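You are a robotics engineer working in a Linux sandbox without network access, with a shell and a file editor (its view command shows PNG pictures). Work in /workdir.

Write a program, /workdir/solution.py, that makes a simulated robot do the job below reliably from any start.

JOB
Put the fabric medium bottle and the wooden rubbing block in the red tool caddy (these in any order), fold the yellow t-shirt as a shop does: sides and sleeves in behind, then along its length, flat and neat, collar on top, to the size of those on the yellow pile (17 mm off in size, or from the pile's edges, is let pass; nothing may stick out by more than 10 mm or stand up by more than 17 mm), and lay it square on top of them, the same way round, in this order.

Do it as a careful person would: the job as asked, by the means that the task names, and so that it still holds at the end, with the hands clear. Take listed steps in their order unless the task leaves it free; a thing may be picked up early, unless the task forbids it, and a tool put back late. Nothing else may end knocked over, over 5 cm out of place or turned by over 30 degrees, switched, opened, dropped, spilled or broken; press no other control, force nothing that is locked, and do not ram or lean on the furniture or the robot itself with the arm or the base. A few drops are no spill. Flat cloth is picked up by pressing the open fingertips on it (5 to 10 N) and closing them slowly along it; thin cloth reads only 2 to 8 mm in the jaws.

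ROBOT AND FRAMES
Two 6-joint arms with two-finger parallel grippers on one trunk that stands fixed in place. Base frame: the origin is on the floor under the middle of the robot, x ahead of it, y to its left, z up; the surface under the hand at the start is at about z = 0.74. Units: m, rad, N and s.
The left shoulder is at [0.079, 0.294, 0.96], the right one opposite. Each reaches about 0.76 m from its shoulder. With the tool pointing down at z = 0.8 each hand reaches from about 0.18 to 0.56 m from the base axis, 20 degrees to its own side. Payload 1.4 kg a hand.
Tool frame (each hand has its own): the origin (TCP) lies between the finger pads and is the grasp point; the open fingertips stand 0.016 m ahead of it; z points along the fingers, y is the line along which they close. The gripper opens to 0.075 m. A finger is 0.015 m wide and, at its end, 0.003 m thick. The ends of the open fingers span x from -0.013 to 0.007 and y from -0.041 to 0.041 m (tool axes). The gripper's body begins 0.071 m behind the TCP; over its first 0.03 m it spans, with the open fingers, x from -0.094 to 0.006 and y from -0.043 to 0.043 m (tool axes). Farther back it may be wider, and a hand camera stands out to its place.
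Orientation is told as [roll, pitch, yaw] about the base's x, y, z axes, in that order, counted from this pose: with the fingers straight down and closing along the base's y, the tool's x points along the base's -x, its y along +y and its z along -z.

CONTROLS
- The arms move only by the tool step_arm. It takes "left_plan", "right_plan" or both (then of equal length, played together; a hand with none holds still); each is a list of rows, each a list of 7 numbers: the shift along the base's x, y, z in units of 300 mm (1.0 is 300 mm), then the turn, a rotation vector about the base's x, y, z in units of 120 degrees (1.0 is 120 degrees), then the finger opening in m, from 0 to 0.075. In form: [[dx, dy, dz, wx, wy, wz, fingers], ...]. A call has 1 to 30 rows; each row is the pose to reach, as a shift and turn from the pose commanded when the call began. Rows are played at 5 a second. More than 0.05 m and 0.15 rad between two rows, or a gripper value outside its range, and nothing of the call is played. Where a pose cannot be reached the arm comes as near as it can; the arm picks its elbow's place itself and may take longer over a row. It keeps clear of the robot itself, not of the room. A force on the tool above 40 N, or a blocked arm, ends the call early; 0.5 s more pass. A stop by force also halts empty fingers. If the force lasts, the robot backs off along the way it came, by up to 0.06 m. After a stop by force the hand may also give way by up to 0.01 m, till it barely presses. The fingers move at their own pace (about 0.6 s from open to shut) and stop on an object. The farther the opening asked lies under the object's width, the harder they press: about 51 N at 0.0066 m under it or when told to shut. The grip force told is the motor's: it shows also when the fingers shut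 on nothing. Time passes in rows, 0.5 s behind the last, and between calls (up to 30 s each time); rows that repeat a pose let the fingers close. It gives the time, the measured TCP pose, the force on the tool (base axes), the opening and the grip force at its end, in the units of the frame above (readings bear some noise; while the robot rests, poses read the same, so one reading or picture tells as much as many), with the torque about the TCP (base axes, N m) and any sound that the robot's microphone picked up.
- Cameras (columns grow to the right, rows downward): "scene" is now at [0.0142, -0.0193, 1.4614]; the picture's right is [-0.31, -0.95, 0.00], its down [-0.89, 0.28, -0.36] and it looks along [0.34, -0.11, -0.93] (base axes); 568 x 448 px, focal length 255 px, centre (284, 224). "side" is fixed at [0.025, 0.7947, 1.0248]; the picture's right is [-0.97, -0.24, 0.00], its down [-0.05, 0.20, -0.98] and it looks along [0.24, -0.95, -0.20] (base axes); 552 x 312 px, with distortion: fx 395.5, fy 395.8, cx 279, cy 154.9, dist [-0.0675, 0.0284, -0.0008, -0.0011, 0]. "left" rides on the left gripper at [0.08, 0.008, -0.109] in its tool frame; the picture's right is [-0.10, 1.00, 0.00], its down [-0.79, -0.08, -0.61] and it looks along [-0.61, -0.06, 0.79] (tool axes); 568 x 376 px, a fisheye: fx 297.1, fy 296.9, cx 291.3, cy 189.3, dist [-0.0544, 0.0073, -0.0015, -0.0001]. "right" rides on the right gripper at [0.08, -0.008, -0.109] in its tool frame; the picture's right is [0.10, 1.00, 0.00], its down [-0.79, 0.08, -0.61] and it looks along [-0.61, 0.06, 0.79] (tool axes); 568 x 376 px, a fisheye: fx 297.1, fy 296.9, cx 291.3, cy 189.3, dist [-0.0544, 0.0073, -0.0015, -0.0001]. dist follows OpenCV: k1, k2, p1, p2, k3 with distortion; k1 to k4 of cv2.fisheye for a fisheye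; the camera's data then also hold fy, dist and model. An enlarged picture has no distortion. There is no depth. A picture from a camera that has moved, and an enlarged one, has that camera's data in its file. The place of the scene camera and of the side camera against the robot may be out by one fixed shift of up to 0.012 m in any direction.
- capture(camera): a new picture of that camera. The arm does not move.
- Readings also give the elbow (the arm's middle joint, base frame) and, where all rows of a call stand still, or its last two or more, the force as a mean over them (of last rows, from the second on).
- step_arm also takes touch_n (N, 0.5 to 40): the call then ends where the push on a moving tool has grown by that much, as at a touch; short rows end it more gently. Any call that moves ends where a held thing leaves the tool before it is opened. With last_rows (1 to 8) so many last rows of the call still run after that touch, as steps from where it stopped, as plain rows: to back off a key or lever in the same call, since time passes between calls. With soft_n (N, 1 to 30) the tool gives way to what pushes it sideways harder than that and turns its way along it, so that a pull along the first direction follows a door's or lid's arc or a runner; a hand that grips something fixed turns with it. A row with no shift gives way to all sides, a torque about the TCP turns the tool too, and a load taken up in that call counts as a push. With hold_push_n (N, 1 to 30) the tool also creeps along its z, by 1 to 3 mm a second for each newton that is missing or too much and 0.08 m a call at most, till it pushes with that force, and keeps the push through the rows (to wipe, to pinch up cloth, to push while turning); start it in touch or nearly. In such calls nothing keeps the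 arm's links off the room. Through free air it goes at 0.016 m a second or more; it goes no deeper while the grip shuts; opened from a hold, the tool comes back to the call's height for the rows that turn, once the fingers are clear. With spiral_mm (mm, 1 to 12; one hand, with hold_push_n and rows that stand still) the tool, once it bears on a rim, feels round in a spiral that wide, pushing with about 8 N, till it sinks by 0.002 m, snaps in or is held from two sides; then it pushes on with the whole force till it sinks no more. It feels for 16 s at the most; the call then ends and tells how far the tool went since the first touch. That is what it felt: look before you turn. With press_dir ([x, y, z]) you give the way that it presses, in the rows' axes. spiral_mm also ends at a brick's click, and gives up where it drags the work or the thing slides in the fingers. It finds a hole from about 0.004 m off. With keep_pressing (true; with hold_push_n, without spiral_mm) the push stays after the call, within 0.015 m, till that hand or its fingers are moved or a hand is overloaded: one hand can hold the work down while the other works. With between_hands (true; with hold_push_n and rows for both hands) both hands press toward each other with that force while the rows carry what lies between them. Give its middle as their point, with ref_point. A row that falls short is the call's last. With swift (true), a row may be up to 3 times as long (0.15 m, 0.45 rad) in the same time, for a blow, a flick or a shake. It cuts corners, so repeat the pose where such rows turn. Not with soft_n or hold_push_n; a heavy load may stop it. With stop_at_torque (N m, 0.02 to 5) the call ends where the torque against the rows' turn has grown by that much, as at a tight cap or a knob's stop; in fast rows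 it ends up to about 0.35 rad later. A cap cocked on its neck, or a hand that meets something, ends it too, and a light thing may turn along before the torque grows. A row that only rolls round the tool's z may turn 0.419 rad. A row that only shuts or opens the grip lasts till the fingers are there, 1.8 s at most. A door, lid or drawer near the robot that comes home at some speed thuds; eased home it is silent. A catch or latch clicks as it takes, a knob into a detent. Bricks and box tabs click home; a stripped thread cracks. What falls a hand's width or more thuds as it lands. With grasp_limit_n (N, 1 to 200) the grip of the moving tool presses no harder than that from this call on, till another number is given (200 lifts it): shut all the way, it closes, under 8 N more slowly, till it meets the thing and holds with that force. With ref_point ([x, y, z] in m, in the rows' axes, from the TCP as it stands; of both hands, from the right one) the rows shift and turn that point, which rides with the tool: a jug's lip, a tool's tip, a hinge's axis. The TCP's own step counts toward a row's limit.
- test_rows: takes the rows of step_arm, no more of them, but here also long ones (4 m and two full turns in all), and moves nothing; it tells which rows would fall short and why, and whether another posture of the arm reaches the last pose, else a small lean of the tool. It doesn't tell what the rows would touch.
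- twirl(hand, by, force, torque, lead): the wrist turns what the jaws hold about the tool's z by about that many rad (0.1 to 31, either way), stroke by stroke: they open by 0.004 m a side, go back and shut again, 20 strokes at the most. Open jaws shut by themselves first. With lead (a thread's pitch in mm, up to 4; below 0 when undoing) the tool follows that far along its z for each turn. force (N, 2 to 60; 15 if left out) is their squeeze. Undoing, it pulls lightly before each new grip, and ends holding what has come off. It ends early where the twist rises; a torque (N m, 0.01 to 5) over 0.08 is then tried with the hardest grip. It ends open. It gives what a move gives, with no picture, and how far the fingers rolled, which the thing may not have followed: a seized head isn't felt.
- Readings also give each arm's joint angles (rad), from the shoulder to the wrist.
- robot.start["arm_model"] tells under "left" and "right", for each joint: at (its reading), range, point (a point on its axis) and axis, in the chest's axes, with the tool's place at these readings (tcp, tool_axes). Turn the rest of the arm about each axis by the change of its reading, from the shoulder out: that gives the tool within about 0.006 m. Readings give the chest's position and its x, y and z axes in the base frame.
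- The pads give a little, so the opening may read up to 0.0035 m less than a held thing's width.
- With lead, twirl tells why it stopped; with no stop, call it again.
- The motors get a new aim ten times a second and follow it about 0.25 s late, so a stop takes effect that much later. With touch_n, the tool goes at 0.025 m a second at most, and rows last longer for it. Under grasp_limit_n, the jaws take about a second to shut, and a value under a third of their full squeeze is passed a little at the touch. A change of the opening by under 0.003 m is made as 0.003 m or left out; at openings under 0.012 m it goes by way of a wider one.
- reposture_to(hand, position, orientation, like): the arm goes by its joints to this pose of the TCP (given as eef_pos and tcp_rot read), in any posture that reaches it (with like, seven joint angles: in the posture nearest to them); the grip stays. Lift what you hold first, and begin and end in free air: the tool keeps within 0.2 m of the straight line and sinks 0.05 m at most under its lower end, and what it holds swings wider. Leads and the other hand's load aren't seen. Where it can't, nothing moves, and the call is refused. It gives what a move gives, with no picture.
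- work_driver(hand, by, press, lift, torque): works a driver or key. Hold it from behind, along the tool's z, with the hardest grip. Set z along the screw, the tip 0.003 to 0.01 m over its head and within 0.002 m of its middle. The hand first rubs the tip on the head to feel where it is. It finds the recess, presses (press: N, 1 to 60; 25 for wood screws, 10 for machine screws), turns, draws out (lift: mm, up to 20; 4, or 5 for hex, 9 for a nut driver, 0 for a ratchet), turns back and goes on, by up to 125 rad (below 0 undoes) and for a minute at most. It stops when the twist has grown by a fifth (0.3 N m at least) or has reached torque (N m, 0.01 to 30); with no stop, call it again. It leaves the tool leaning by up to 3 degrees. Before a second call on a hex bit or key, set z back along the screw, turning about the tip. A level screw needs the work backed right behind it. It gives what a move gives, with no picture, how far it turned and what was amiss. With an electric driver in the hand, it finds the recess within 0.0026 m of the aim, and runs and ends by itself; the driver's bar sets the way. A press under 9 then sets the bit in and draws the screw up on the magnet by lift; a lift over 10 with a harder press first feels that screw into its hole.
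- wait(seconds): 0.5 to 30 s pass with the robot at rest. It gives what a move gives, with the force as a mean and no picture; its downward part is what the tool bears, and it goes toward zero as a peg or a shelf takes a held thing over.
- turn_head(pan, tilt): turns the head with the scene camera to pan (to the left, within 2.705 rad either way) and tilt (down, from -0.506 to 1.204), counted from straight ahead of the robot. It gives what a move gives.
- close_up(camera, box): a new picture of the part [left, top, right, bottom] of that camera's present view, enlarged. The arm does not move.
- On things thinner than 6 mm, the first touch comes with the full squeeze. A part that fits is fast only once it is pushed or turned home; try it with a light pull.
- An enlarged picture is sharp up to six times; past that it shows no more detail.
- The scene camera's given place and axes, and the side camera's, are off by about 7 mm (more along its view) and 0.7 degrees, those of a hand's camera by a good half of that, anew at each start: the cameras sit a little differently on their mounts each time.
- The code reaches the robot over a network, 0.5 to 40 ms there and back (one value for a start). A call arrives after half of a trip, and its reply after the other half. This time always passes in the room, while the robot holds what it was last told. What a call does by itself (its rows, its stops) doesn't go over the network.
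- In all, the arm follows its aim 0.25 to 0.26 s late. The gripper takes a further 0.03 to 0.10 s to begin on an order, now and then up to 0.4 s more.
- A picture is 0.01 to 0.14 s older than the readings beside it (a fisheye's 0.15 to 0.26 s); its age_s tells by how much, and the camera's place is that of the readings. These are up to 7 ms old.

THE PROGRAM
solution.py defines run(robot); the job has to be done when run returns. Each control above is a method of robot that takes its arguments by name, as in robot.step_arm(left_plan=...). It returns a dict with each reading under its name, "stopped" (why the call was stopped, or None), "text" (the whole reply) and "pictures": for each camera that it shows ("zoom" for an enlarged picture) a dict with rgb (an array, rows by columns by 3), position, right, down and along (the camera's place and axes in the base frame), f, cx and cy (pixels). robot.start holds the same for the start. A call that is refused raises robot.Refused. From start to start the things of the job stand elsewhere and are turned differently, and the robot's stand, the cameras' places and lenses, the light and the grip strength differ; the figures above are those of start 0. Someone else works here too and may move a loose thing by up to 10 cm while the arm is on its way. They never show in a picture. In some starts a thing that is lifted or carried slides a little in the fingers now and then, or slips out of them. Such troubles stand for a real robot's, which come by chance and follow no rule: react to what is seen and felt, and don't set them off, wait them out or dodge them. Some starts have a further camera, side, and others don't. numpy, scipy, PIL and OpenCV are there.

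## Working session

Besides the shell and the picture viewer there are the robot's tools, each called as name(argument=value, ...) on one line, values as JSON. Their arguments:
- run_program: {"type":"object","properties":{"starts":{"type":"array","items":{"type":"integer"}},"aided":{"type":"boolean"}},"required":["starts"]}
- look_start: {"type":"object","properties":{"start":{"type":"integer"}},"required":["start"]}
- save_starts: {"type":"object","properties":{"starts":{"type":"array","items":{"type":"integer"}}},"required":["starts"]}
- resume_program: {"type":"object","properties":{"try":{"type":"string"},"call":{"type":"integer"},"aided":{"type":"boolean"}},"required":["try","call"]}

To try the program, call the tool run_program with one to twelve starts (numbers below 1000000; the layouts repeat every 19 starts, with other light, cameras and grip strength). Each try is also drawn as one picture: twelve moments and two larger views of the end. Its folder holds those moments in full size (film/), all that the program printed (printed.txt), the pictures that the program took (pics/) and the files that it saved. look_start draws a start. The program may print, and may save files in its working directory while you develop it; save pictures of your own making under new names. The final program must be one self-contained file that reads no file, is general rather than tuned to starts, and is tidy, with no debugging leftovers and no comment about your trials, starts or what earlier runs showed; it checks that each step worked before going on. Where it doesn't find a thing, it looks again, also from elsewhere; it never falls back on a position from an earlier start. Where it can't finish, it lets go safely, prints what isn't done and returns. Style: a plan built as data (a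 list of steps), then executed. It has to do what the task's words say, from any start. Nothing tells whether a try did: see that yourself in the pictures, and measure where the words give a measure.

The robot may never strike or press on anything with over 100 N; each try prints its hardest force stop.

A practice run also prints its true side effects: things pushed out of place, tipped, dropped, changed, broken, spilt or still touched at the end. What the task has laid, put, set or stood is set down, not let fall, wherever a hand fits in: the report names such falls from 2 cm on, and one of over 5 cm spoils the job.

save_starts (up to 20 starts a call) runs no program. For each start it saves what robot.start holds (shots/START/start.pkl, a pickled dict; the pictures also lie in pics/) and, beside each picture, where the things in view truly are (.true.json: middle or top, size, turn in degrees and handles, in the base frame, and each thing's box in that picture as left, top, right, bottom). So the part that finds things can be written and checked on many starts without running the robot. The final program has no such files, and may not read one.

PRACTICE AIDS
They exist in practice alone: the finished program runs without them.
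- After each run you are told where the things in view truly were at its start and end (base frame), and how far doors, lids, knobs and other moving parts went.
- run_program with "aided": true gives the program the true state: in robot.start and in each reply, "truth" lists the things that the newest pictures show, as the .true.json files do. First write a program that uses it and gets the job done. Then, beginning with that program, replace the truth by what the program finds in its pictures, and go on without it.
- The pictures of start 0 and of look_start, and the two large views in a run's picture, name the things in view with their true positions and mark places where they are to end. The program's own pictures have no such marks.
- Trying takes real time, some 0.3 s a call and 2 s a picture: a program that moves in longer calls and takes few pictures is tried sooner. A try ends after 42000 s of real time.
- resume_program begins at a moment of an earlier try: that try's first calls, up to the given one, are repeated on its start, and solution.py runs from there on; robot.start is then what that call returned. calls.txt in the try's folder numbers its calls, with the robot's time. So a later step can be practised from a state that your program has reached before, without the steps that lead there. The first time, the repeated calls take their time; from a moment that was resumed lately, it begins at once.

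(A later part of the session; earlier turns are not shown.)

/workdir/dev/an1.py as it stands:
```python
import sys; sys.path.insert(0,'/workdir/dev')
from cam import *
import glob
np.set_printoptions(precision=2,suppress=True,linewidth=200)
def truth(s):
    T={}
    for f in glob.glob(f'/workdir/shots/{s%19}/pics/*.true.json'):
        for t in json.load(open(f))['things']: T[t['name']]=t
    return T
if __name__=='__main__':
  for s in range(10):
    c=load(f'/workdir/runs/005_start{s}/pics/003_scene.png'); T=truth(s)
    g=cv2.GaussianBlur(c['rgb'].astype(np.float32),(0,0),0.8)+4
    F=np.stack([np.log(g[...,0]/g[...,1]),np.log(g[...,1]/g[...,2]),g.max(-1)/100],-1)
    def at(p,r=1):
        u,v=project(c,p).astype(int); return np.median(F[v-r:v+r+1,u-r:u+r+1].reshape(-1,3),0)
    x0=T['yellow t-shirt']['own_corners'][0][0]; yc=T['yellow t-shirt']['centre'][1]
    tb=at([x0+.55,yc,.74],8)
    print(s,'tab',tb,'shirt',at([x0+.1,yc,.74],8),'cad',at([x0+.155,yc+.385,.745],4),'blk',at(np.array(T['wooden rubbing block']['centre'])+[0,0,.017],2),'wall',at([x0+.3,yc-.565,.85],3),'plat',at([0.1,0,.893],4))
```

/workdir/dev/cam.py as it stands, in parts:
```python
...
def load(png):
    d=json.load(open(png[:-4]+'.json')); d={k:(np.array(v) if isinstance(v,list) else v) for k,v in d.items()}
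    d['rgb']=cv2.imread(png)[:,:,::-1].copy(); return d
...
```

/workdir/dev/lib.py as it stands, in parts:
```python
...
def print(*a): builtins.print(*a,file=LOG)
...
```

View /workdir/dev/t.png

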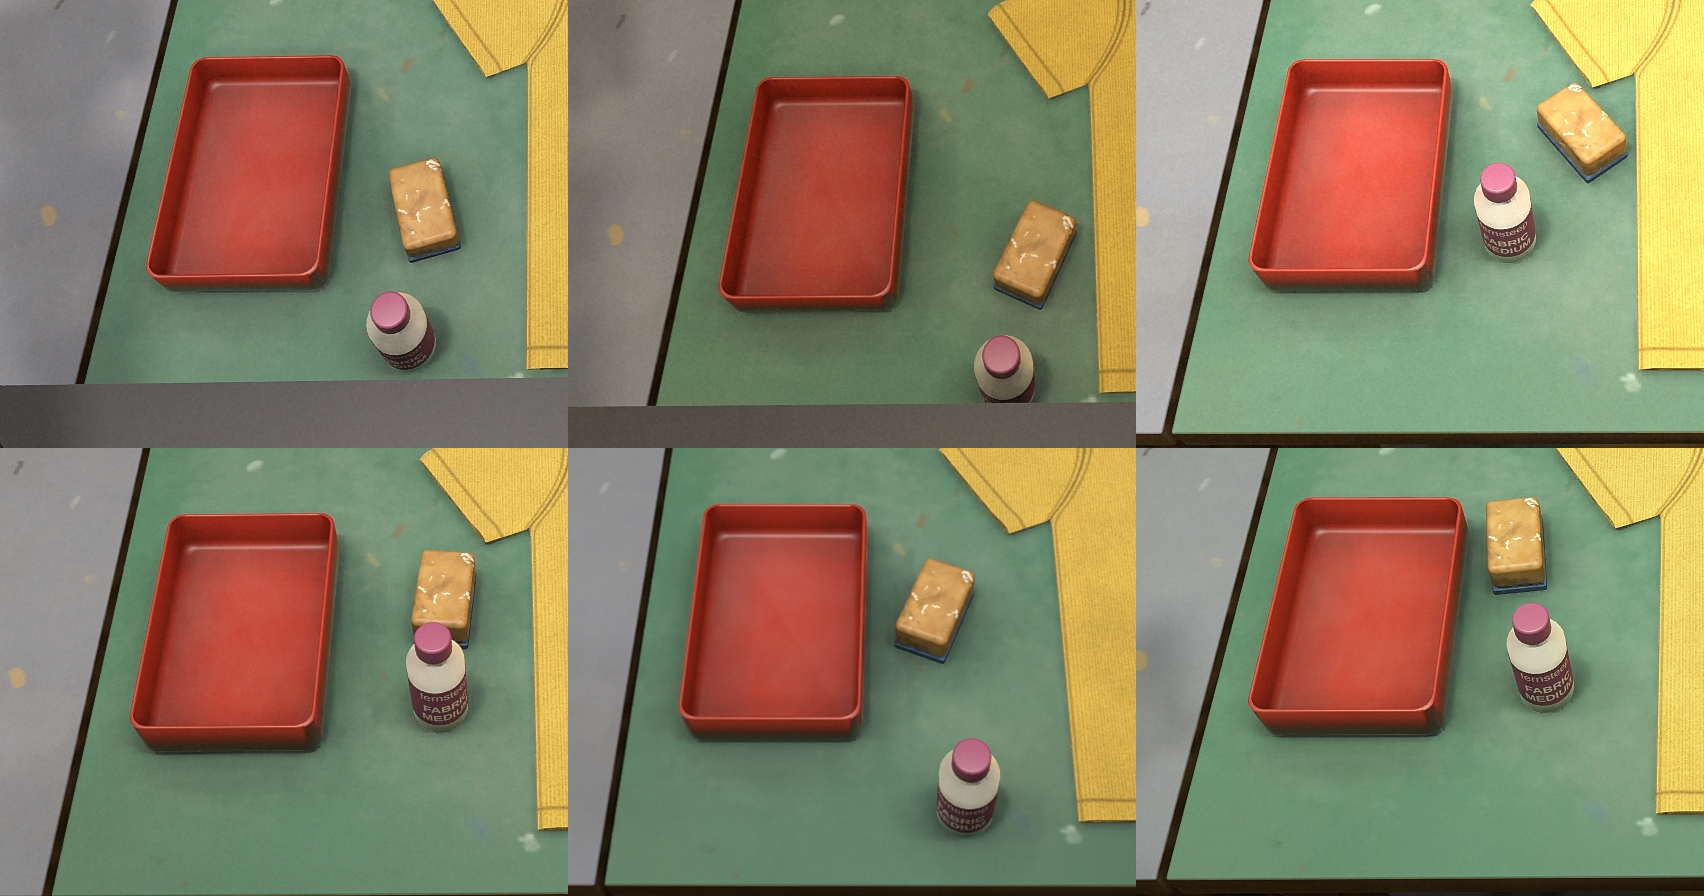

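```bash
cd /workdir && cat > dev/see.py <<'E'
import cv2
import numpy as np
from scipy import ndimage, optimize
from scipy.spatial.transform import Rotation as Rot

TABLE_Z = 0.74
CLOTH_Z = 0.743

class View:
    """A picture with its camera."""
    def __init__(self, picture):
        self.rgb = np.asarray(picture["rgb"])
        self.position = np.array(picture["position"], float)
        self.axes = np.array([picture[k] for k in ("right", "down", "along")], float)
        self.focal = np.array([picture["f"], picture.get("fy", picture["f"])], float)
        self.centre = np.array([picture["cx"], picture["cy"]], float)
        self.fisheye = picture["dist"] if picture.get("model") == "fisheye" else None
        self.logs = np.log(cv2.GaussianBlur(self.rgb.astype(np.float32), (0, 0), 0.9) + 4)

    def moved(self, shift, turn, about=None):
        import copy
        other = copy.copy(self)
        about = self.position if about is None else about
        R = Rot.from_rotvec(turn).as_matrix()
        other.position = about + R @ (self.position - about) + shift
        other.axes = self.axes @ R.T
        return other

    def _lens(self, angle):
        return angle * (1 + sum(k * angle ** (2 * i + 2) for i, k in enumerate(self.fisheye)))

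    def project(self, points):
        q = (np.asarray(points, float) - self.position) @ self.axes.T
        if self.fisheye is None:
            return self.centre + self.focal * q[..., :2] / np.maximum(q[..., 2:], 1e-4)
        r = np.linalg.norm(q[..., :2], axis=-1, keepdims=True) + 1e-12
        return self.centre + self.focal * q[..., :2] / r * self._lens(np.minimum(np.arctan2(r, q[..., 2:]), 1.6))

    def rays(self, pixels):
        a = (np.asarray(pixels, float) - self.centre) / self.focal
        if self.fisheye is None:
            return np.concatenate([a, np.ones_like(a[..., :1])], -1) @ self.axes
        r = np.linalg.norm(a, axis=-1, keepdims=True) + 1e-12
        table = np.linspace(0, 1.6, 400)
        angle = np.interp(r, self._lens(table), table)
        return np.concatenate([a / r * np.sin(angle), np.cos(angle)], -1) @ self.axes

    def ground(self, pixels, z):
        d = self.rays(pixels)
        return self.position[:2] + d[..., :2] * (z - self.position[2]) / np.minimum(d[..., 2:], -1e-3)

    @property
    def redness(self): return self.logs[..., 0] - self.logs[..., 1]
    @property
    def yellowness(self): return self.logs[..., 1] - self.logs[..., 2]

    def green(self): return (self.redness < -0.13) & (self.yellowness > 0.05)
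    def yellow(self): return (self.yellowness > 0.58) & (self.redness > -0.05) & (self.redness < 0.5)

    def cloth_edges(self):
        """Sub-pixel points where yellow meets the green table."""
        level = self.logs[..., 0] - self.logs[..., 2] - 0.5
        near = lambda mask: cv2.dilate(mask.astype(np.uint8), np.ones((7, 7), np.uint8)) > 0
        keep = near(self.green()) & near(cv2.erode(self.yellow().astype(np.uint8), np.ones((3, 3), np.uint8)))
        found = []
        for step in ((0, 1), (1, 0)):
            a, b = level[:-1, :-1], level[step[0]:level.shape[0] - 1 + step[0], step[1]:level.shape[1] - 1 + step[1]]
            rows, cols = np.nonzero((a * b < 0) & keep[:-1, :-1])
            f = a[rows, cols] / (a[rows, cols] - b[rows, cols])
            found.append(np.stack([cols + f * step[1], rows + f * step[0]], -1) + 0.5)
        return np.concatenate(found)

def rz(a): return np.array([[np.cos(a),-np.sin(a)],[np.sin(a),np.cos(a)]])
def outline_distance(points, polygon):
    a = polygon; d = np.roll(polygon, -1, 0) - a
    rel = points[:, None] - a
    t = np.clip((rel * d).sum(-1) / (d * d).sum(-1), 0, 1)
    off = rel - t[..., None] * d
    dist = np.linalg.norm(off, axis=-1); k = dist.argmin(1); i = np.arange(len(points))
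    return dist[i, k] * np.sign(off[i, k, 0] * d[k, 1] - off[i, k, 1] * d[k, 0])
HALF=np.array([(0,.1665),(.26,.1665),(.248,.202),(.339,.258),(.405,.15),(.428,.09),(.436,.066),(.449,.054),(.438,.03),(.434,0)])
def full(h): return np.vstack([h*[1,-1],h[-2::-1]])
E
cat > dev/an2.py <<'E'
from an1 import *
from see import *
np.set_printoptions(precision=4)
data=[]
for s in range(10):
    v=View(load(f'/workdir/runs/005_start{s}/pics/004_zoom.png')); T=truth(s)['yellow t-shirt']
    o=np.array([T['own_corners'][0][0],T['centre'][1]]); e=v.cloth_edges()
    p=v.ground(e,CLOTH_Z)-o
    e=e[np.abs(outline_distance(p,full(HALF)))<0.03][::3]
    data.append((v,o,e))
H=HALF.copy()
for it in range(3):
    P=[]
    for v,o,e in data:
        def res(x): return np.r_[outline_distance(v.moved(x[:3],x[3:]).ground(e,CLOTH_Z)-o,full(H))*1000,x[:3]/0.008,x[3:]/0.012]
        r=optimize.least_squares(res,np.zeros(6),loss='soft_l1',x_scale=0.01)
        r=optimize.least_squares(res,r.x,loss='cauchy',x_scale=0.01)
        p=v.moved(r.x[:3],r.x[3:]).ground(e,CLOTH_Z)-o; P.append(p[np.abs(r.fun[:-6])<6])
        if it==2:
            q=np.array([[0.3,0.1,CLOTH_Z],[0.6,-0.1,CLOTH_Z],[0.4,-0.3,CLOTH_Z]])
            err=v.ground(v.moved(r.x[:3],r.x[3:]).project(q),CLOTH_Z)-q[:,:2]
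            print(np.round(r.x[:3]*1000),np.round(np.degrees(r.x[3:]),2),'med',np.median(np.abs(r.fun[:-6])).round(2),'err mm',np.round(err.ravel()*1000))
    P=np.vstack(P)[::2]
    def mk(x):
        h=x.reshape(-1,2).copy(); h[0]=(0,.1665); h[-1]=(.434,0); return h
    r=optimize.least_squares(lambda x:np.r_[outline_distance(P,full(mk(x)))*1000,(x-HALF.ravel())*100],H.ravel(),loss='cauchy',x_scale=0.01,max_nfev=15)
    H=mk(r.x)
print(H.round(4).tolist())
im=np.zeros((1000,1200,3),np.uint8); px=lambda p:np.stack([600-p[:,1]*2000,950-p[:,0]*2000],-1).astype(int)
cv2.polylines(im,[px(full(H))],True,(0,0,255))
for q in px(P): im[min(q[1],999),q[0]]=255
cv2.imwrite('/workdir/dev/t.png',im)
E
cd dev && time python3 an2.py
```

```text
[  6.  -2. -11.] [ 0.43  0.61 -0.71] med 0.14 err mm [ 5.  2. 17.  2. 14. -6.]
[-0. -3.  2.] [ 0.04 -0.45 -0.32] med 0.15 err mm [ -8.   3. -10.   6.  -6.   6.]
[ -2.  -3. -12.] [-0.17 -0.15  0.1 ] med 0.15 err mm [5. 7. 9. 3. 5. 1.]
[10.  3. -9.] [ 0.44 -0.33 -0.25] med 0.17 err mm [-12.  -6.  -9.  -7.  -8. -10.]
[ 3. -3. -9.] [-0.64  0.55 -0.42] med 0.16 err mm [ 8. 15. 16. 14. 11. 10.]
[ 8. -8. -5.] [-0.13  0.12  0.37] med 0.19 err mm [-4.  9. -2.  5. -6.  5.]
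[  2.   2. -13.] [ 1.02 -0.03 -0.4 ] med 0.2 err mm [  1. -12.  10. -13.   9. -20.]
[ -2. -14.   2.] [-0.24  0.31 -0.18] med 0.2 err mm [ 6. 18.  7. 19.  6. 18.]
[  7.   0. -15.] [ 0.2  -0.39  0.32] med 0.17 err mm [ -7.  -3.  -4.  -8.  -7. -11.]
[  7.  -7. -13.] [ 0.72  0.04 -0.05] med 0.15 err mm [-3. -1.  5. -4.  2. -9.]
[[0.0, 0.1665], [0.2605, 0.1664], [0.2463, 0.2037], [0.3409, 0.2633], [0.3979, 0.1645], [0.4263, 0.0943], [0.4364, 0.0683], [0.4496, 0.0544], [0.4379, 0.0349], [0.434, 0.0]]
real	0m9.033s
user	0m11.546s
sys	0m0.207s
```

View /workdir/dev/t.png

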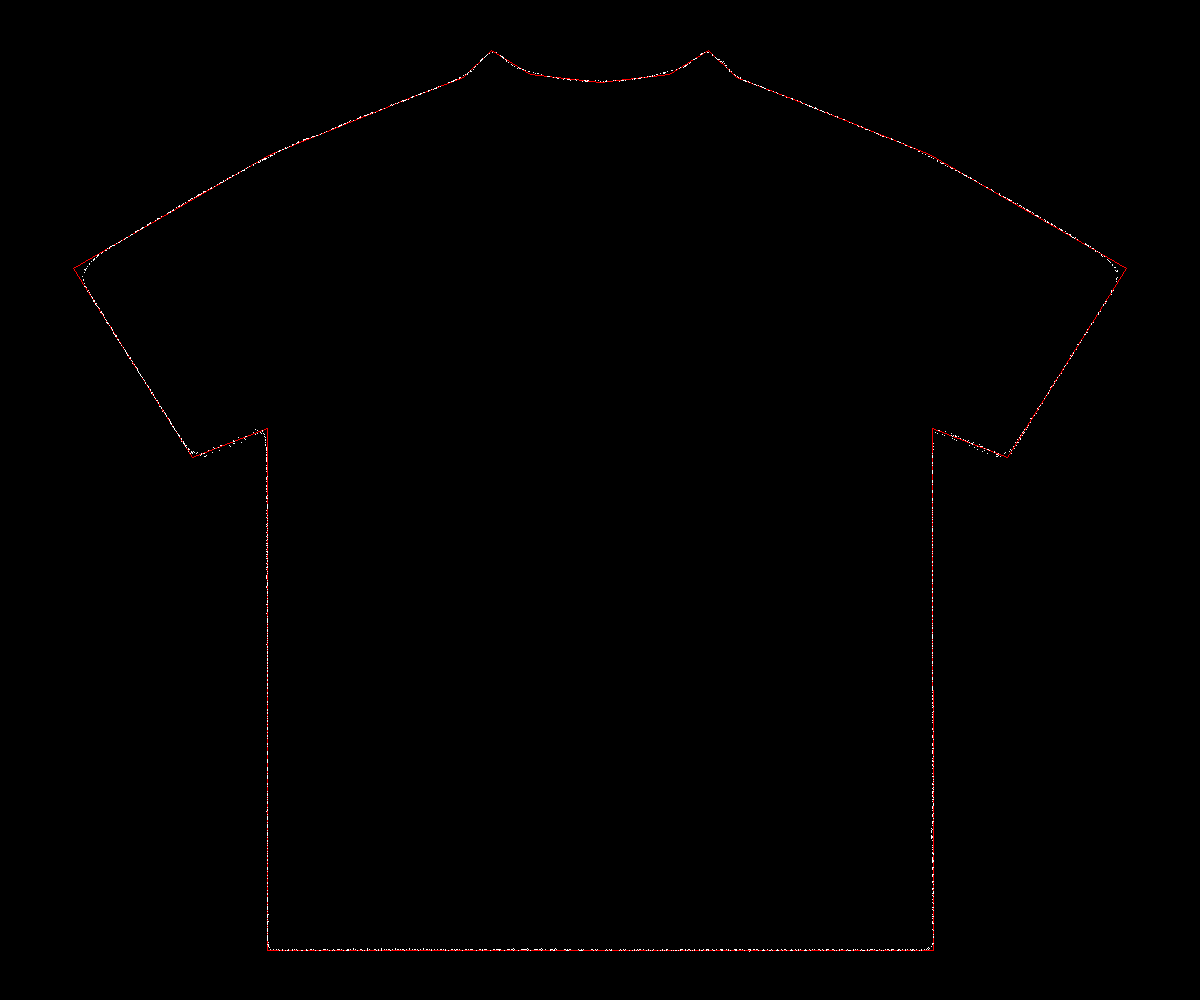

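```bash
cd /workdir/dev && sed -i 's/^HALF=.*/HALF=np.array([(0,.1665),(.2605,.1665),(.2463,.2037),(.336,.26),(.345,.255),(.398,.1645),(.4263,.0943),(.4364,.0683),(.4496,.0544),(.438,.035),(.434,0)])/' see.py && cat > an3.py <<'E'
from an1 import *
from see import *
np.set_printoptions(precision=1)
ims=[]
for s in(1,6,10,20,25,3):
  T=truth(s)['yellow t-shirt']; o=np.array([T['own_corners'][0][0],T['centre'][1]])
  for h,sg in(('left',1),('right',-1)):
    f=sorted(f for f in glob.glob(f'/workdir/runs/011_start{s}/pics/*{h}.png') if '000_' not in f)[0]
    v=View(load(f)); e=v.cloth_edges()
    A=np.array([[-0.10*sg,1,0],[-0.79,-0.08*sg,-0.61],[-0.61,-0.06*sg,0.79]]); A=Rot.from_matrix(A).as_matrix()
    R=v.axes.T@A; tip=v.position+R@(np.array([-0.003,0,0.016])-[0.08,0.008*sg,-0.109])
    d=v.rays(e); e=e[d[:,2]/np.linalg.norm(d,axis=1)<-0.1][::2]
    rng=np.linalg.norm(v.ground(e,CLOTH_Z)-v.position[:2],axis=1); e=e[rng<0.45]
    def res(x,pri=1):
        m=v.moved(x[:3],x[3:],tip); p=m.ground(e,CLOTH_Z); r=np.linalg.norm(np.c_[p-m.position[:2],np.full(len(p),0.1)],axis=1)
        return np.r_[outline_distance(p-o,full(HALF))*1000*0.15/r,x[:3]/0.008,x[3:]/0.05]
    r=optimize.least_squares(res,np.zeros(6),loss='soft_l1',x_scale=[.01]*3+[.05]*3)
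    r=optimize.least_squares(res,r.x,loss='cauchy',x_scale=[.01]*3+[.05]*3)
    print(s,h[0],np.round(tip*1000),'d',r.x[:3]*1000,'rot',np.degrees(r.x[3:]),len(e),'med %.2f'%np.median(np.abs(r.fun[:-6])))
    m=v.moved(r.x[:3],r.x[3:],tip); im=v.rgb.copy()
    P=full(HALF)+o; P=np.vstack([np.linspace(P[i],P[(i+1)%len(P)],15) for i in range(len(P))]); P=np.c_[P,np.full(len(P),CLOTH_Z)]
    for q in v.project(P): cv2.circle(im,(int(q[0]),int(q[1])),1,(0,0,255),-1)
    for q in m.project(P): cv2.circle(im,(int(q[0]),int(q[1])),1,(255,0,0),-1)
    w={1:.03,10:.06,3:.06}.get(s,.045)
    for y in(-w/2,w/2):
        q=v.project(tip+R@[0.01,y,0]); cv2.circle(im,(int(q[0]),int(q[1])),2,(255,255,255),-1)
    ims.append(cv2.resize(im[:,:,::-1],None,fx=.72,fy=.72,interpolation=cv2.INTER_AREA))
cv2.imwrite('t.png',np.vstack([np.hstack(ims[i:i+4]) for i in(0,4,8)]))
E
python3 an3.py; cat ../runs/011_start6/pics/008_left.json
```

```text
1 l [264. -72. 752.] d [  61.7  -10.7 -120.1] rot [-18.2  -1.6  -8.1] 411 med 0.00
1 r [642. -97. 753.] d [168.2   0.1 -70.3] rot [-0.  -0.2 -0. ] 178 med 0.00
6 l [264. -23. 754.] d [  56.5  -24.1 -115. ] rot [-21.5  -1.9 -13.8] 646 med 0.37
6 r [645. -45. 757.] d [ -23.5    6.  -147.1] rot [-4.4 89.2 34.9] 152 med 0.05
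10 l [263. -73. 754.] d [  50.7  -17.2 -122.7] rot [-21.7   3.1  -8.8] 395 med 0.19
10 r [643. -95. 755.] d [166.8   0.1 -70.8] rot [-0.  -0.2 -0. ] 300 med 0.00
20 l [262. -70. 751.] d [  73.6  -13.7 -110.6] rot [-16.1  -8.2 -12.7] 542 med 0.00
20 r [641. -96. 751.] d [168.8   0.1 -68.4] rot [-0.  -0.2 -0. ] 243 med 0.00
25 l [264. -23. 754.] d [  46.7  -23.6 -122.4] rot [-17.5   0.8 -20.1] 451 med 0.10
25 r [645. -45. 757.] d [ -19.3   14.4 -146.1] rot [-1.2 86.1 35.8] 128 med 0.06
3 l [212. -70. 752.] d [   7.4  -20.1 -137. ] rot [-23.3  -1.4   0.2] 353 med 0.09
3 r [590. -97. 751.] d [155.7   0.2 -94.6] rot [-0.  -0.1 -0. ] 456 med 0.00
{"position": [0.18, -0.0133, 0.8777], "right": [0.0996, 0.9949, -0.0123], "down": [0.7813, -0.0705, 0.6201], "along": [0.6162, -0.0713, -0.7844], "f": 297.1, "cx": 291.3, "cy": 189.3, "fy": 296.9, "dist": [-0.0544, 0.0073, -0.0015, -0.0001], "model": "fisheye", "age_s": 0.167}
```

View /workdir/dev/t.png

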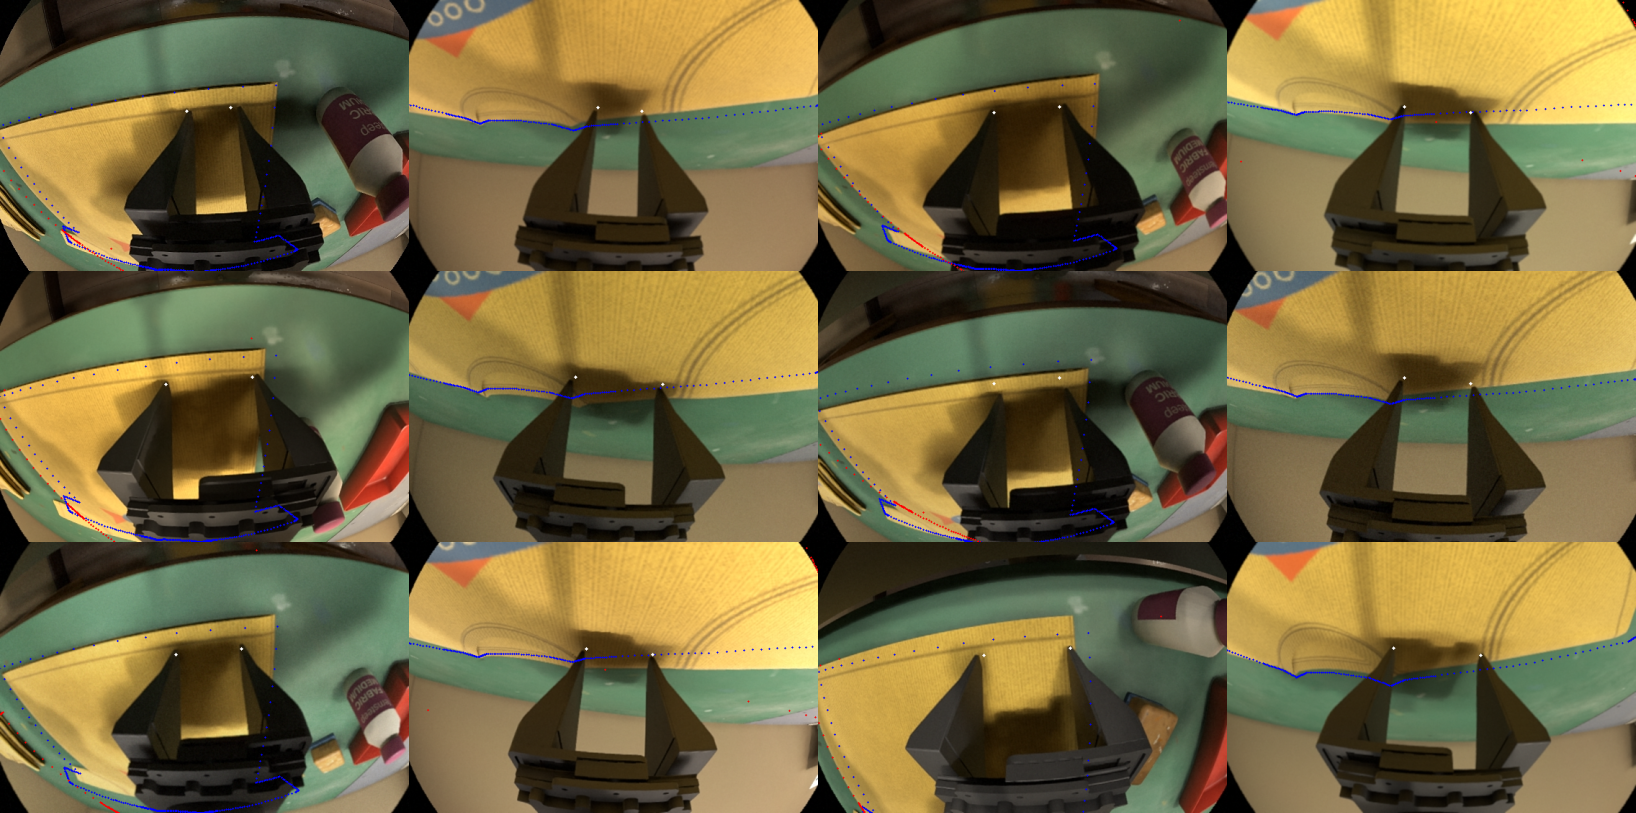

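```bash
cd /workdir/dev && cat >> see.py <<'E'
from scipy.spatial import cKDTree
def dense(polygon, step=0.002):
    ends = np.roll(polygon, -1, 0)
    return np.vstack([np.linspace(a, b, max(1, int(np.linalg.norm(b - a) / step)), endpoint=False) for a, b in zip(polygon, ends)])
def lift(points, z): return np.concatenate([points, np.full(points.shape[:-1] + (1,), z)], -1)
def register(view, edges, contour, about, spread=(0.008, 0.04), noise=4.0, start=None):
    """Rigid correction of a camera that lays a closed 3-D contour on the edge points seen."""
    prior = 1 / np.repeat(spread, 3)
    x = np.zeros(6) if start is None else start.copy()
    along = np.roll(contour, -1, 0) - np.roll(contour, 1, 0)
    along *= 0.001 / (np.linalg.norm(along, axis=1, keepdims=True) + 1e-9)
    for scale in (20, 14, 10, 7, 5, 3.5, 2.5, 2, 2, 2):
        now = view.moved(x[:3], x[3:], about)
        pixels = now.project(contour)
        gap, k = cKDTree(pixels).query(edges)
        tangent = now.project(contour[k] + along[k]) - pixels[k]
        normal = tangent[:, ::-1] * [1, -1] / (np.linalg.norm(tangent, axis=1, keepdims=True) + 1e-9)
        miss = ((edges - pixels[k]) * normal).sum(1)
        J = np.stack([((view.moved((x + d)[:3], (x + d)[3:], about).project(contour[k]) - pixels[k]) * normal).sum(1) / 1e-4
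                      for d in np.eye(6) * 1e-4], 1)
        w = 1 / (1 + (np.maximum(np.abs(miss), gap - 4) / scale) ** 2) ** 2 / noise ** 2
        H = J.T @ (J * w[:, None]) + np.diag(prior ** 2)
        x += np.linalg.solve(H, J.T @ (w * miss) - prior ** 2 * x)
    return x, np.mean((np.abs(miss) < 2.5) & (gap < 6)), np.sqrt(np.diag(np.linalg.inv(H)))
E
python3 - <<'E'
s=open('an3.py').read()
a=s.index('    def res'); b=s.index("    m=v.moved(r.x[:3],r.x[3:],tip); im")
s=s[:a]+"""    x,fit,sd=register(v,e,lift(dense(full(HALF)+o),CLOTH_Z),tip)
    print(s,h[0],np.round(tip*1000),'d',x[:3]*1000,'rot',np.degrees(x[3:]),len(e),'fit %.2f'%fit,sd[:3]*1000,np.degrees(sd[3:]))
    for q in e: cv2.circle(v.rgb,(int(q[0]),int(q[1])),0,(0,255,255),-1)
"""+s[b:].replace('r.x','x')
open('an3.py','w').write(s)
E
python3 an3.py; grep -h "^close" ../runs/011_start{1,6,10,20,25,3}/log.txt | awk '$2<"t=17"' | cut -c1-90
```

```text
1 l [264. -72. 752.] d [ 3.8 -1.6 -3.9] rot [ 2.1 -1.  -0. ] 411 fit 0.70 [2.5 2.5 5.2] [1.2 1.4 0.6]
1 r [642. -97. 753.] d [2.3 1.1 3.8] rot [ 1.8  0.1 -0.7] 178 fit 0.29 [7.3 4.3 3.3] [1.3 2.1 2.1]
6 l [264. -23. 754.] d [ 6.9 -3.7 -3.5] rot [ 2.2 -3.7 -2.5] 646 fit 0.55 [2.6 2.2 5.3] [1.3 0.5 0.6]
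6 r [645. -45. 757.] d [-2.8 -5.3 -7. ] rot [-3.1  0.2  0.6] 152 fit 0.50 [7.6 4.2 2.4] [1.  2.  2.2]
10 l [263. -73. 754.] d [ 7.7  8.1 -3. ] rot [2.1 1.1 1.1] 395 fit 0.79 [1.7 1.5 4.3] [0.9 0.8 0.3]
10 r [643. -95. 755.] d [-1.  -8.  -7.5] rot [-1.8  1.3  0.2] 300 fit 0.68 [6.5 3.  2.5] [0.9 1.1 2. ]
20 l [262. -70. 751.] d [-4.7  1.7 -4.7] rot [ 0.9 -0.8 -1.3] 542 fit 0.56 [2.9 1.9 5.1] [1.2 1.1 0.6]
20 r [641. -96. 751.] d [2.  4.4 3. ] rot [ 1.7 -0.5 -0.4] 243 fit 0.45 [7.1 3.7 2.8] [1.2 1.7 2. ]
25 l [264. -23. 754.] d [4.7 0.5 4.6] rot [ 0.2 -1.8 -3. ] 451 fit 0.65 [2.4 2.2 5.3] [1.2 1.6 0.5]
25 r [645. -45. 757.] d [-2.8 -1.2 -9.5] rot [-1.8 -0.3  0.6] 128 fit 0.36 [7.7 7.  2.5] [1.4 2.2 2.2]
3 l [212. -70. 752.] d [12.8 10.9 -5.3] rot [ 2.8 -0.5 -1.4] 353 fit 0.84 [0.4 1.7 6.2] [1.4 1.  0.2]
3 r [590. -97. 751.] d [-2.6  2.4  6. ] rot [ 2.1 -2.2  1.4] 456 fit 0.61 [1.9 2.6 0.7] [0.7 0.9 0.9]
close t=16.6 rt=251 l p=[ 0.2612 -0.0753  0.7452] e=[-1 -3  6] re=[-0.8  0.4 -0.2] F=[-2.4
close t=16.6 rt=251 r p=[ 0.6475 -0.0965  0.7398] e=[5 0 5] re=[-0.  -1.6 -0.4] F=[-4.1, -
close t=16.2 rt=265 l p=[ 0.2609 -0.0235  0.7438] e=[-2 -1  6] re=[-0.4  0.6 -0.4] F=[2.8,
close t=16.2 rt=265 r p=[ 0.6489 -0.04    0.7543] e=[12  6  5] re=[ 1.6 -3.1  0.2] F=[1.1,
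close t=16.4 rt=337 l p=[ 0.2598 -0.0775  0.7453] e=[-1 -6  6] re=[-1.3  0.6  0.1] F=[0.4,
close t=16.4 rt=337 r p=[ 0.6439 -0.0925  0.7535] e=[16  7  5] re=[ 1.6 -3.9 -0.3] F=[3.0,
close t=16.5 rt=295 l p=[ 0.2604 -0.0766  0.744 ] e=[-1 -4  6] re=[-0.9  0.9 -0.2] F=[2.4,
close t=16.5 rt=295 r p=[ 0.652  -0.0972  0.7382] e=[12 -1  5] re=[-0.2 -3.1 -0.3] F=[-2.1
close t=12.7 rt=157 l p=[ 0.2622 -0.0242  0.744 ] e=[ 1 -3  5] re=[-0.3 -0.  -0.2] F=[-1.2
close t=12.7 rt=157 r p=[ 0.6459 -0.0425  0.7547] e=[9 3 5] re=[ 0.9 -2.   0.1] F=[6.9, 4.
close t=16.4 rt=255 l p=[ 0.2055 -0.074   0.7453] e=[-8 -2  4] re=[-0.8  2.9  1.1] F=[1.2,
close t=16.4 rt=255 r p=[ 0.5936 -0.1001  0.7396] e=[ 3 -4  5] re=[-1.1 -1.  -0.2] F=[1.7,
```

View /workdir/dev/t.png

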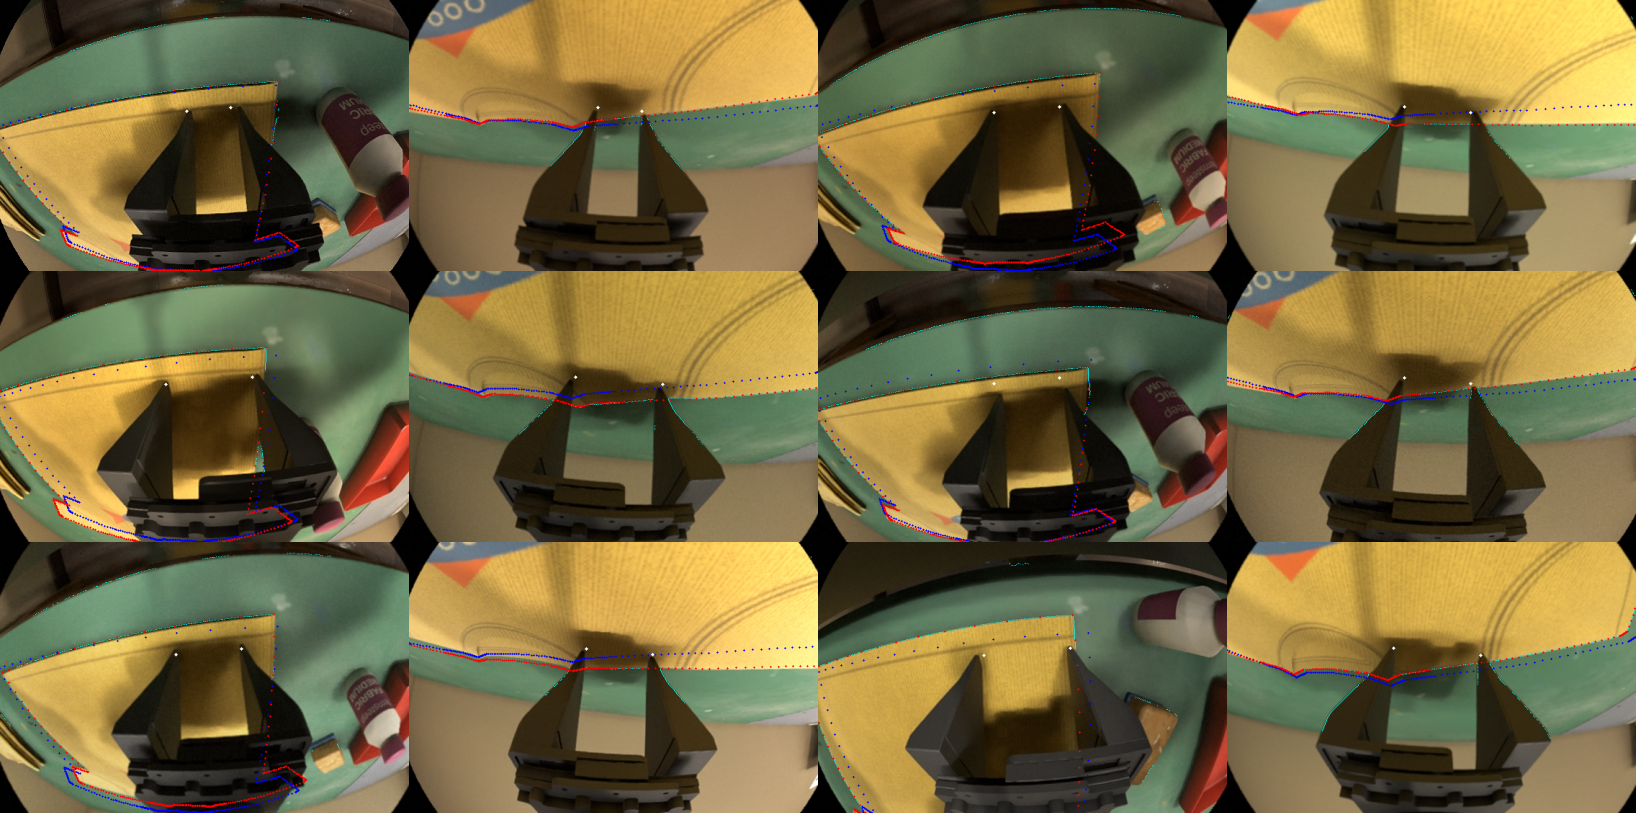

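```bash
cd /workdir/dev && cat > an4.py <<'E'
from an1 import *
from see import *
np.set_printoptions(precision=4)
def calib(s,f=None):
    v=View(load(f or f'/workdir/runs/005_start{s}/pics/004_zoom.png')); T=truth(s)['yellow t-shirt']
    o=np.array([T['own_corners'][0][0],T['centre'][1]]); e=v.cloth_edges()
    e=e[np.abs(outline_distance(v.ground(e,CLOTH_Z)-o,full(HALF)))<0.03][::3]
    x,fit,sd=register(v,e,lift(dense(full(HALF)+o),CLOTH_Z),v.position,(0.008,0.012),1.0)
    return x,o
def top(v,x0,x1,y0,y1,z,res=0.001,img=None):
    X,Y=np.meshgrid(np.arange(x1,x0,-res),np.arange(y1,y0,-res),indexing='ij')
    uv=(v.project(np.stack([X,Y,np.full_like(X,z)],-1))-0.5).astype(np.float32)
    return cv2.remap(v.rgb if img is None else img,uv[...,0],uv[...,1],cv2.INTER_LINEAR),np.stack([X,Y],-1)
def fish(v,z,box):
    m=((v.redness<-0.12)&(v.yellowness<0.0)).astype(np.uint8)*255
    m,P=top(v,*box,z,img=m); m=cv2.morphologyEx((m>127).astype(np.uint8),cv2.MORPH_CLOSE,np.ones((5,5)))
    n,l,st,_=cv2.connectedComponentsWithStats(m); k=1+st[1:,4].argmax()
    hull=cv2.convexHull(cv2.findNonZero((l==k).astype(np.uint8))); m=np.zeros_like(m); cv2.fillConvexPoly(m,hull,1)
    p=P[m>0]; w,V=np.linalg.eigh(np.cov(p.T)); a=V[:,0]*np.sign(V[0,0])
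    return p.mean(0),np.degrees(np.arctan2(a[1],a[0])),4*np.sqrt(w)
if __name__=='__main__':
  PT={0:(.338,-.506,-80),4:(.444,-.469,-92),6:(.395,-.537,-95),3:(.321,-.572,-76),5:(.379,-.571,-94)}
  ims=[]
  for s in range(10):
    x,o=calib(s); L=lambda n:View(load(f'/workdir/runs/005_start{s}/pics/{n}.png')).moved(x[:3],x[3:])
    c,a,d=fish(L('004_zoom'),CLOTH_Z,(o[0],o[0]+.45,o[1]-.2,o[1]+.2))
    v=L('005_zoom'); c2,a2,d2=fish(v,0.78,(o[0]-.05,o[0]+.35,o[1]-.53,o[1]-.2))
    r=''
    if s in PT: r=(rz(-np.radians(PT[s][2]+90))@(c2-PT[s][:2]),round(a2-PT[s][2]-90,1))
    print(s,c-o,round(a,1),d,'pile',c2-o,round(a2,1),d2,r)
    if s in PT:
        im,P=top(v,PT[s][0]-.16,PT[s][0]+.16,PT[s][1]-.15,PT[s][1]+.15,0.778); im=im.copy()
        B=np.array([[1,1],[1,-1],[-1,-1],[-1,1]])*[.1145,.0945]@rz(np.radians(PT[s][2]+90)).T
        cv2.polylines(im,[np.stack([150-B[:,1]*1000,160-B[:,0]*1000],-1).round().astype(int)],True,(255,255,255)); ims.append(im[:320,:300])
    if s==4:
        im,P=top(L('003_scene'),0.05,0.25,-0.1,0.1,0.893); g=im.mean((1,2)); print('platform edge',P[np.abs(np.diff(g)).argmax(),0,0])
  cv2.imwrite('t.png',np.hstack(ims)[:,:,::-1])
E
python3 an4.py; python3 - <<'E'
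import sys; sys.path.insert(0,'/workdir/dev')
from an1 import *
from see import *
for s in(1,6,10,20,25,3):
  for h in('left','right'):
    f=sorted(f for f in glob.glob(f'/workdir/runs/011_start{s}/pics/*{h}.png') if '000_' not in f)[0]
    v=View(load(f)); b=v.rgb.max(-1)>60
    g=(v.redness<-0.08)&b; y=v.yellow()&(v.rgb.max(-1)>120)
    print(s,h,'green',np.median(v.redness[g]).round(2),np.median(v.yellowness[g]).round(2),'yellow',np.median(v.redness[y]).round(2),np.median(v.yellowness[y]).round(2),end=' | ')
  print()
E
```

```text
0 [0.2755 0.0169] 0.0 [0.0655 0.119 ] pile [ 0.0816 -0.3244] -82.1 [0.0323 0.0497] (array([-0.0552,  0.052 ]), np.float64(-92.1))
1 [0.2756 0.0168] -0.2 [0.0648 0.1187] pile [ 0.1302 -0.3199] 87.9 [0.0327 0.0495] 
2 [0.2757 0.0165] -0.5 [0.0644 0.1186] pile [ 0.0691 -0.341 ] -53.2 [0.0253 0.0413] 
3 [0.2748 0.017 ] -1.4 [0.0634 0.1172] pile [ 0.0554 -0.344 ] -39.6 [0.0246 0.0387] (array([-0.0612,  0.0544]), np.float64(-53.6))
4 [0.2758 0.0166] -0.0 [0.0655 0.1197] pile [ 0.0507 -0.294 ] 18.7 [0.0459 0.0841] (array([-0.0515,  0.0332]), np.float64(20.7))
platform edge 0.245
5 [0.2749 0.0167] -0.3 [0.0638 0.1175] pile [ 0.1279 -0.3174] -58.2 [0.0145 0.0385] (array([-0.0624,  0.0594]), np.float64(-54.2))
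6 [0.2713 0.0433] -42.3 [0.0483 0.0705] pile [ 0.0927 -0.4185] -80.3 [0.0109 0.0219] (array([-0.0572, -0.0266]), np.float64(-75.3))
7 [0.2758 0.0165] -0.3 [0.0654 0.1194] pile [ 0.0955 -0.3361] 87.1 [0.0311 0.0479] 
8 [0.2753 0.0216] -1.2 [0.0655 0.1047] pile [ 0.0557 -0.3317] -44.7 [0.0228 0.0391] 
9 [0.2759 0.0165] -0.3 [0.0645 0.1192] pile [ 0.0928 -0.3455] -53.2 [0.0269 0.0414] 
1 left green -0.25 0.24 yellow 0.22 0.72 | 1 right green -0.23 0.29 yellow 0.25 0.74 | 
6 left green -0.2 0.32 yellow 0.26 0.81 | 6 right green -0.29 0.31 yellow 0.18 0.75 | 
10 left green -0.21 0.32 yellow 0.25 0.82 | 10 right green -0.28 0.3 yellow 0.2 0.78 | 
20 left green -0.26 0.25 yellow 0.21 0.72 | 20 right green -0.27 0.3 yellow 0.21 0.75 | 
25 left green -0.26 0.23 yellow 0.19 0.71 | 25 right green -0.25 0.27 yellow 0.22 0.71 | 
3 left green -0.23 0.23 yellow 0.21 0.8 | 3 right green -0.28 0.28 yellow 0.21 0.78 | 
```

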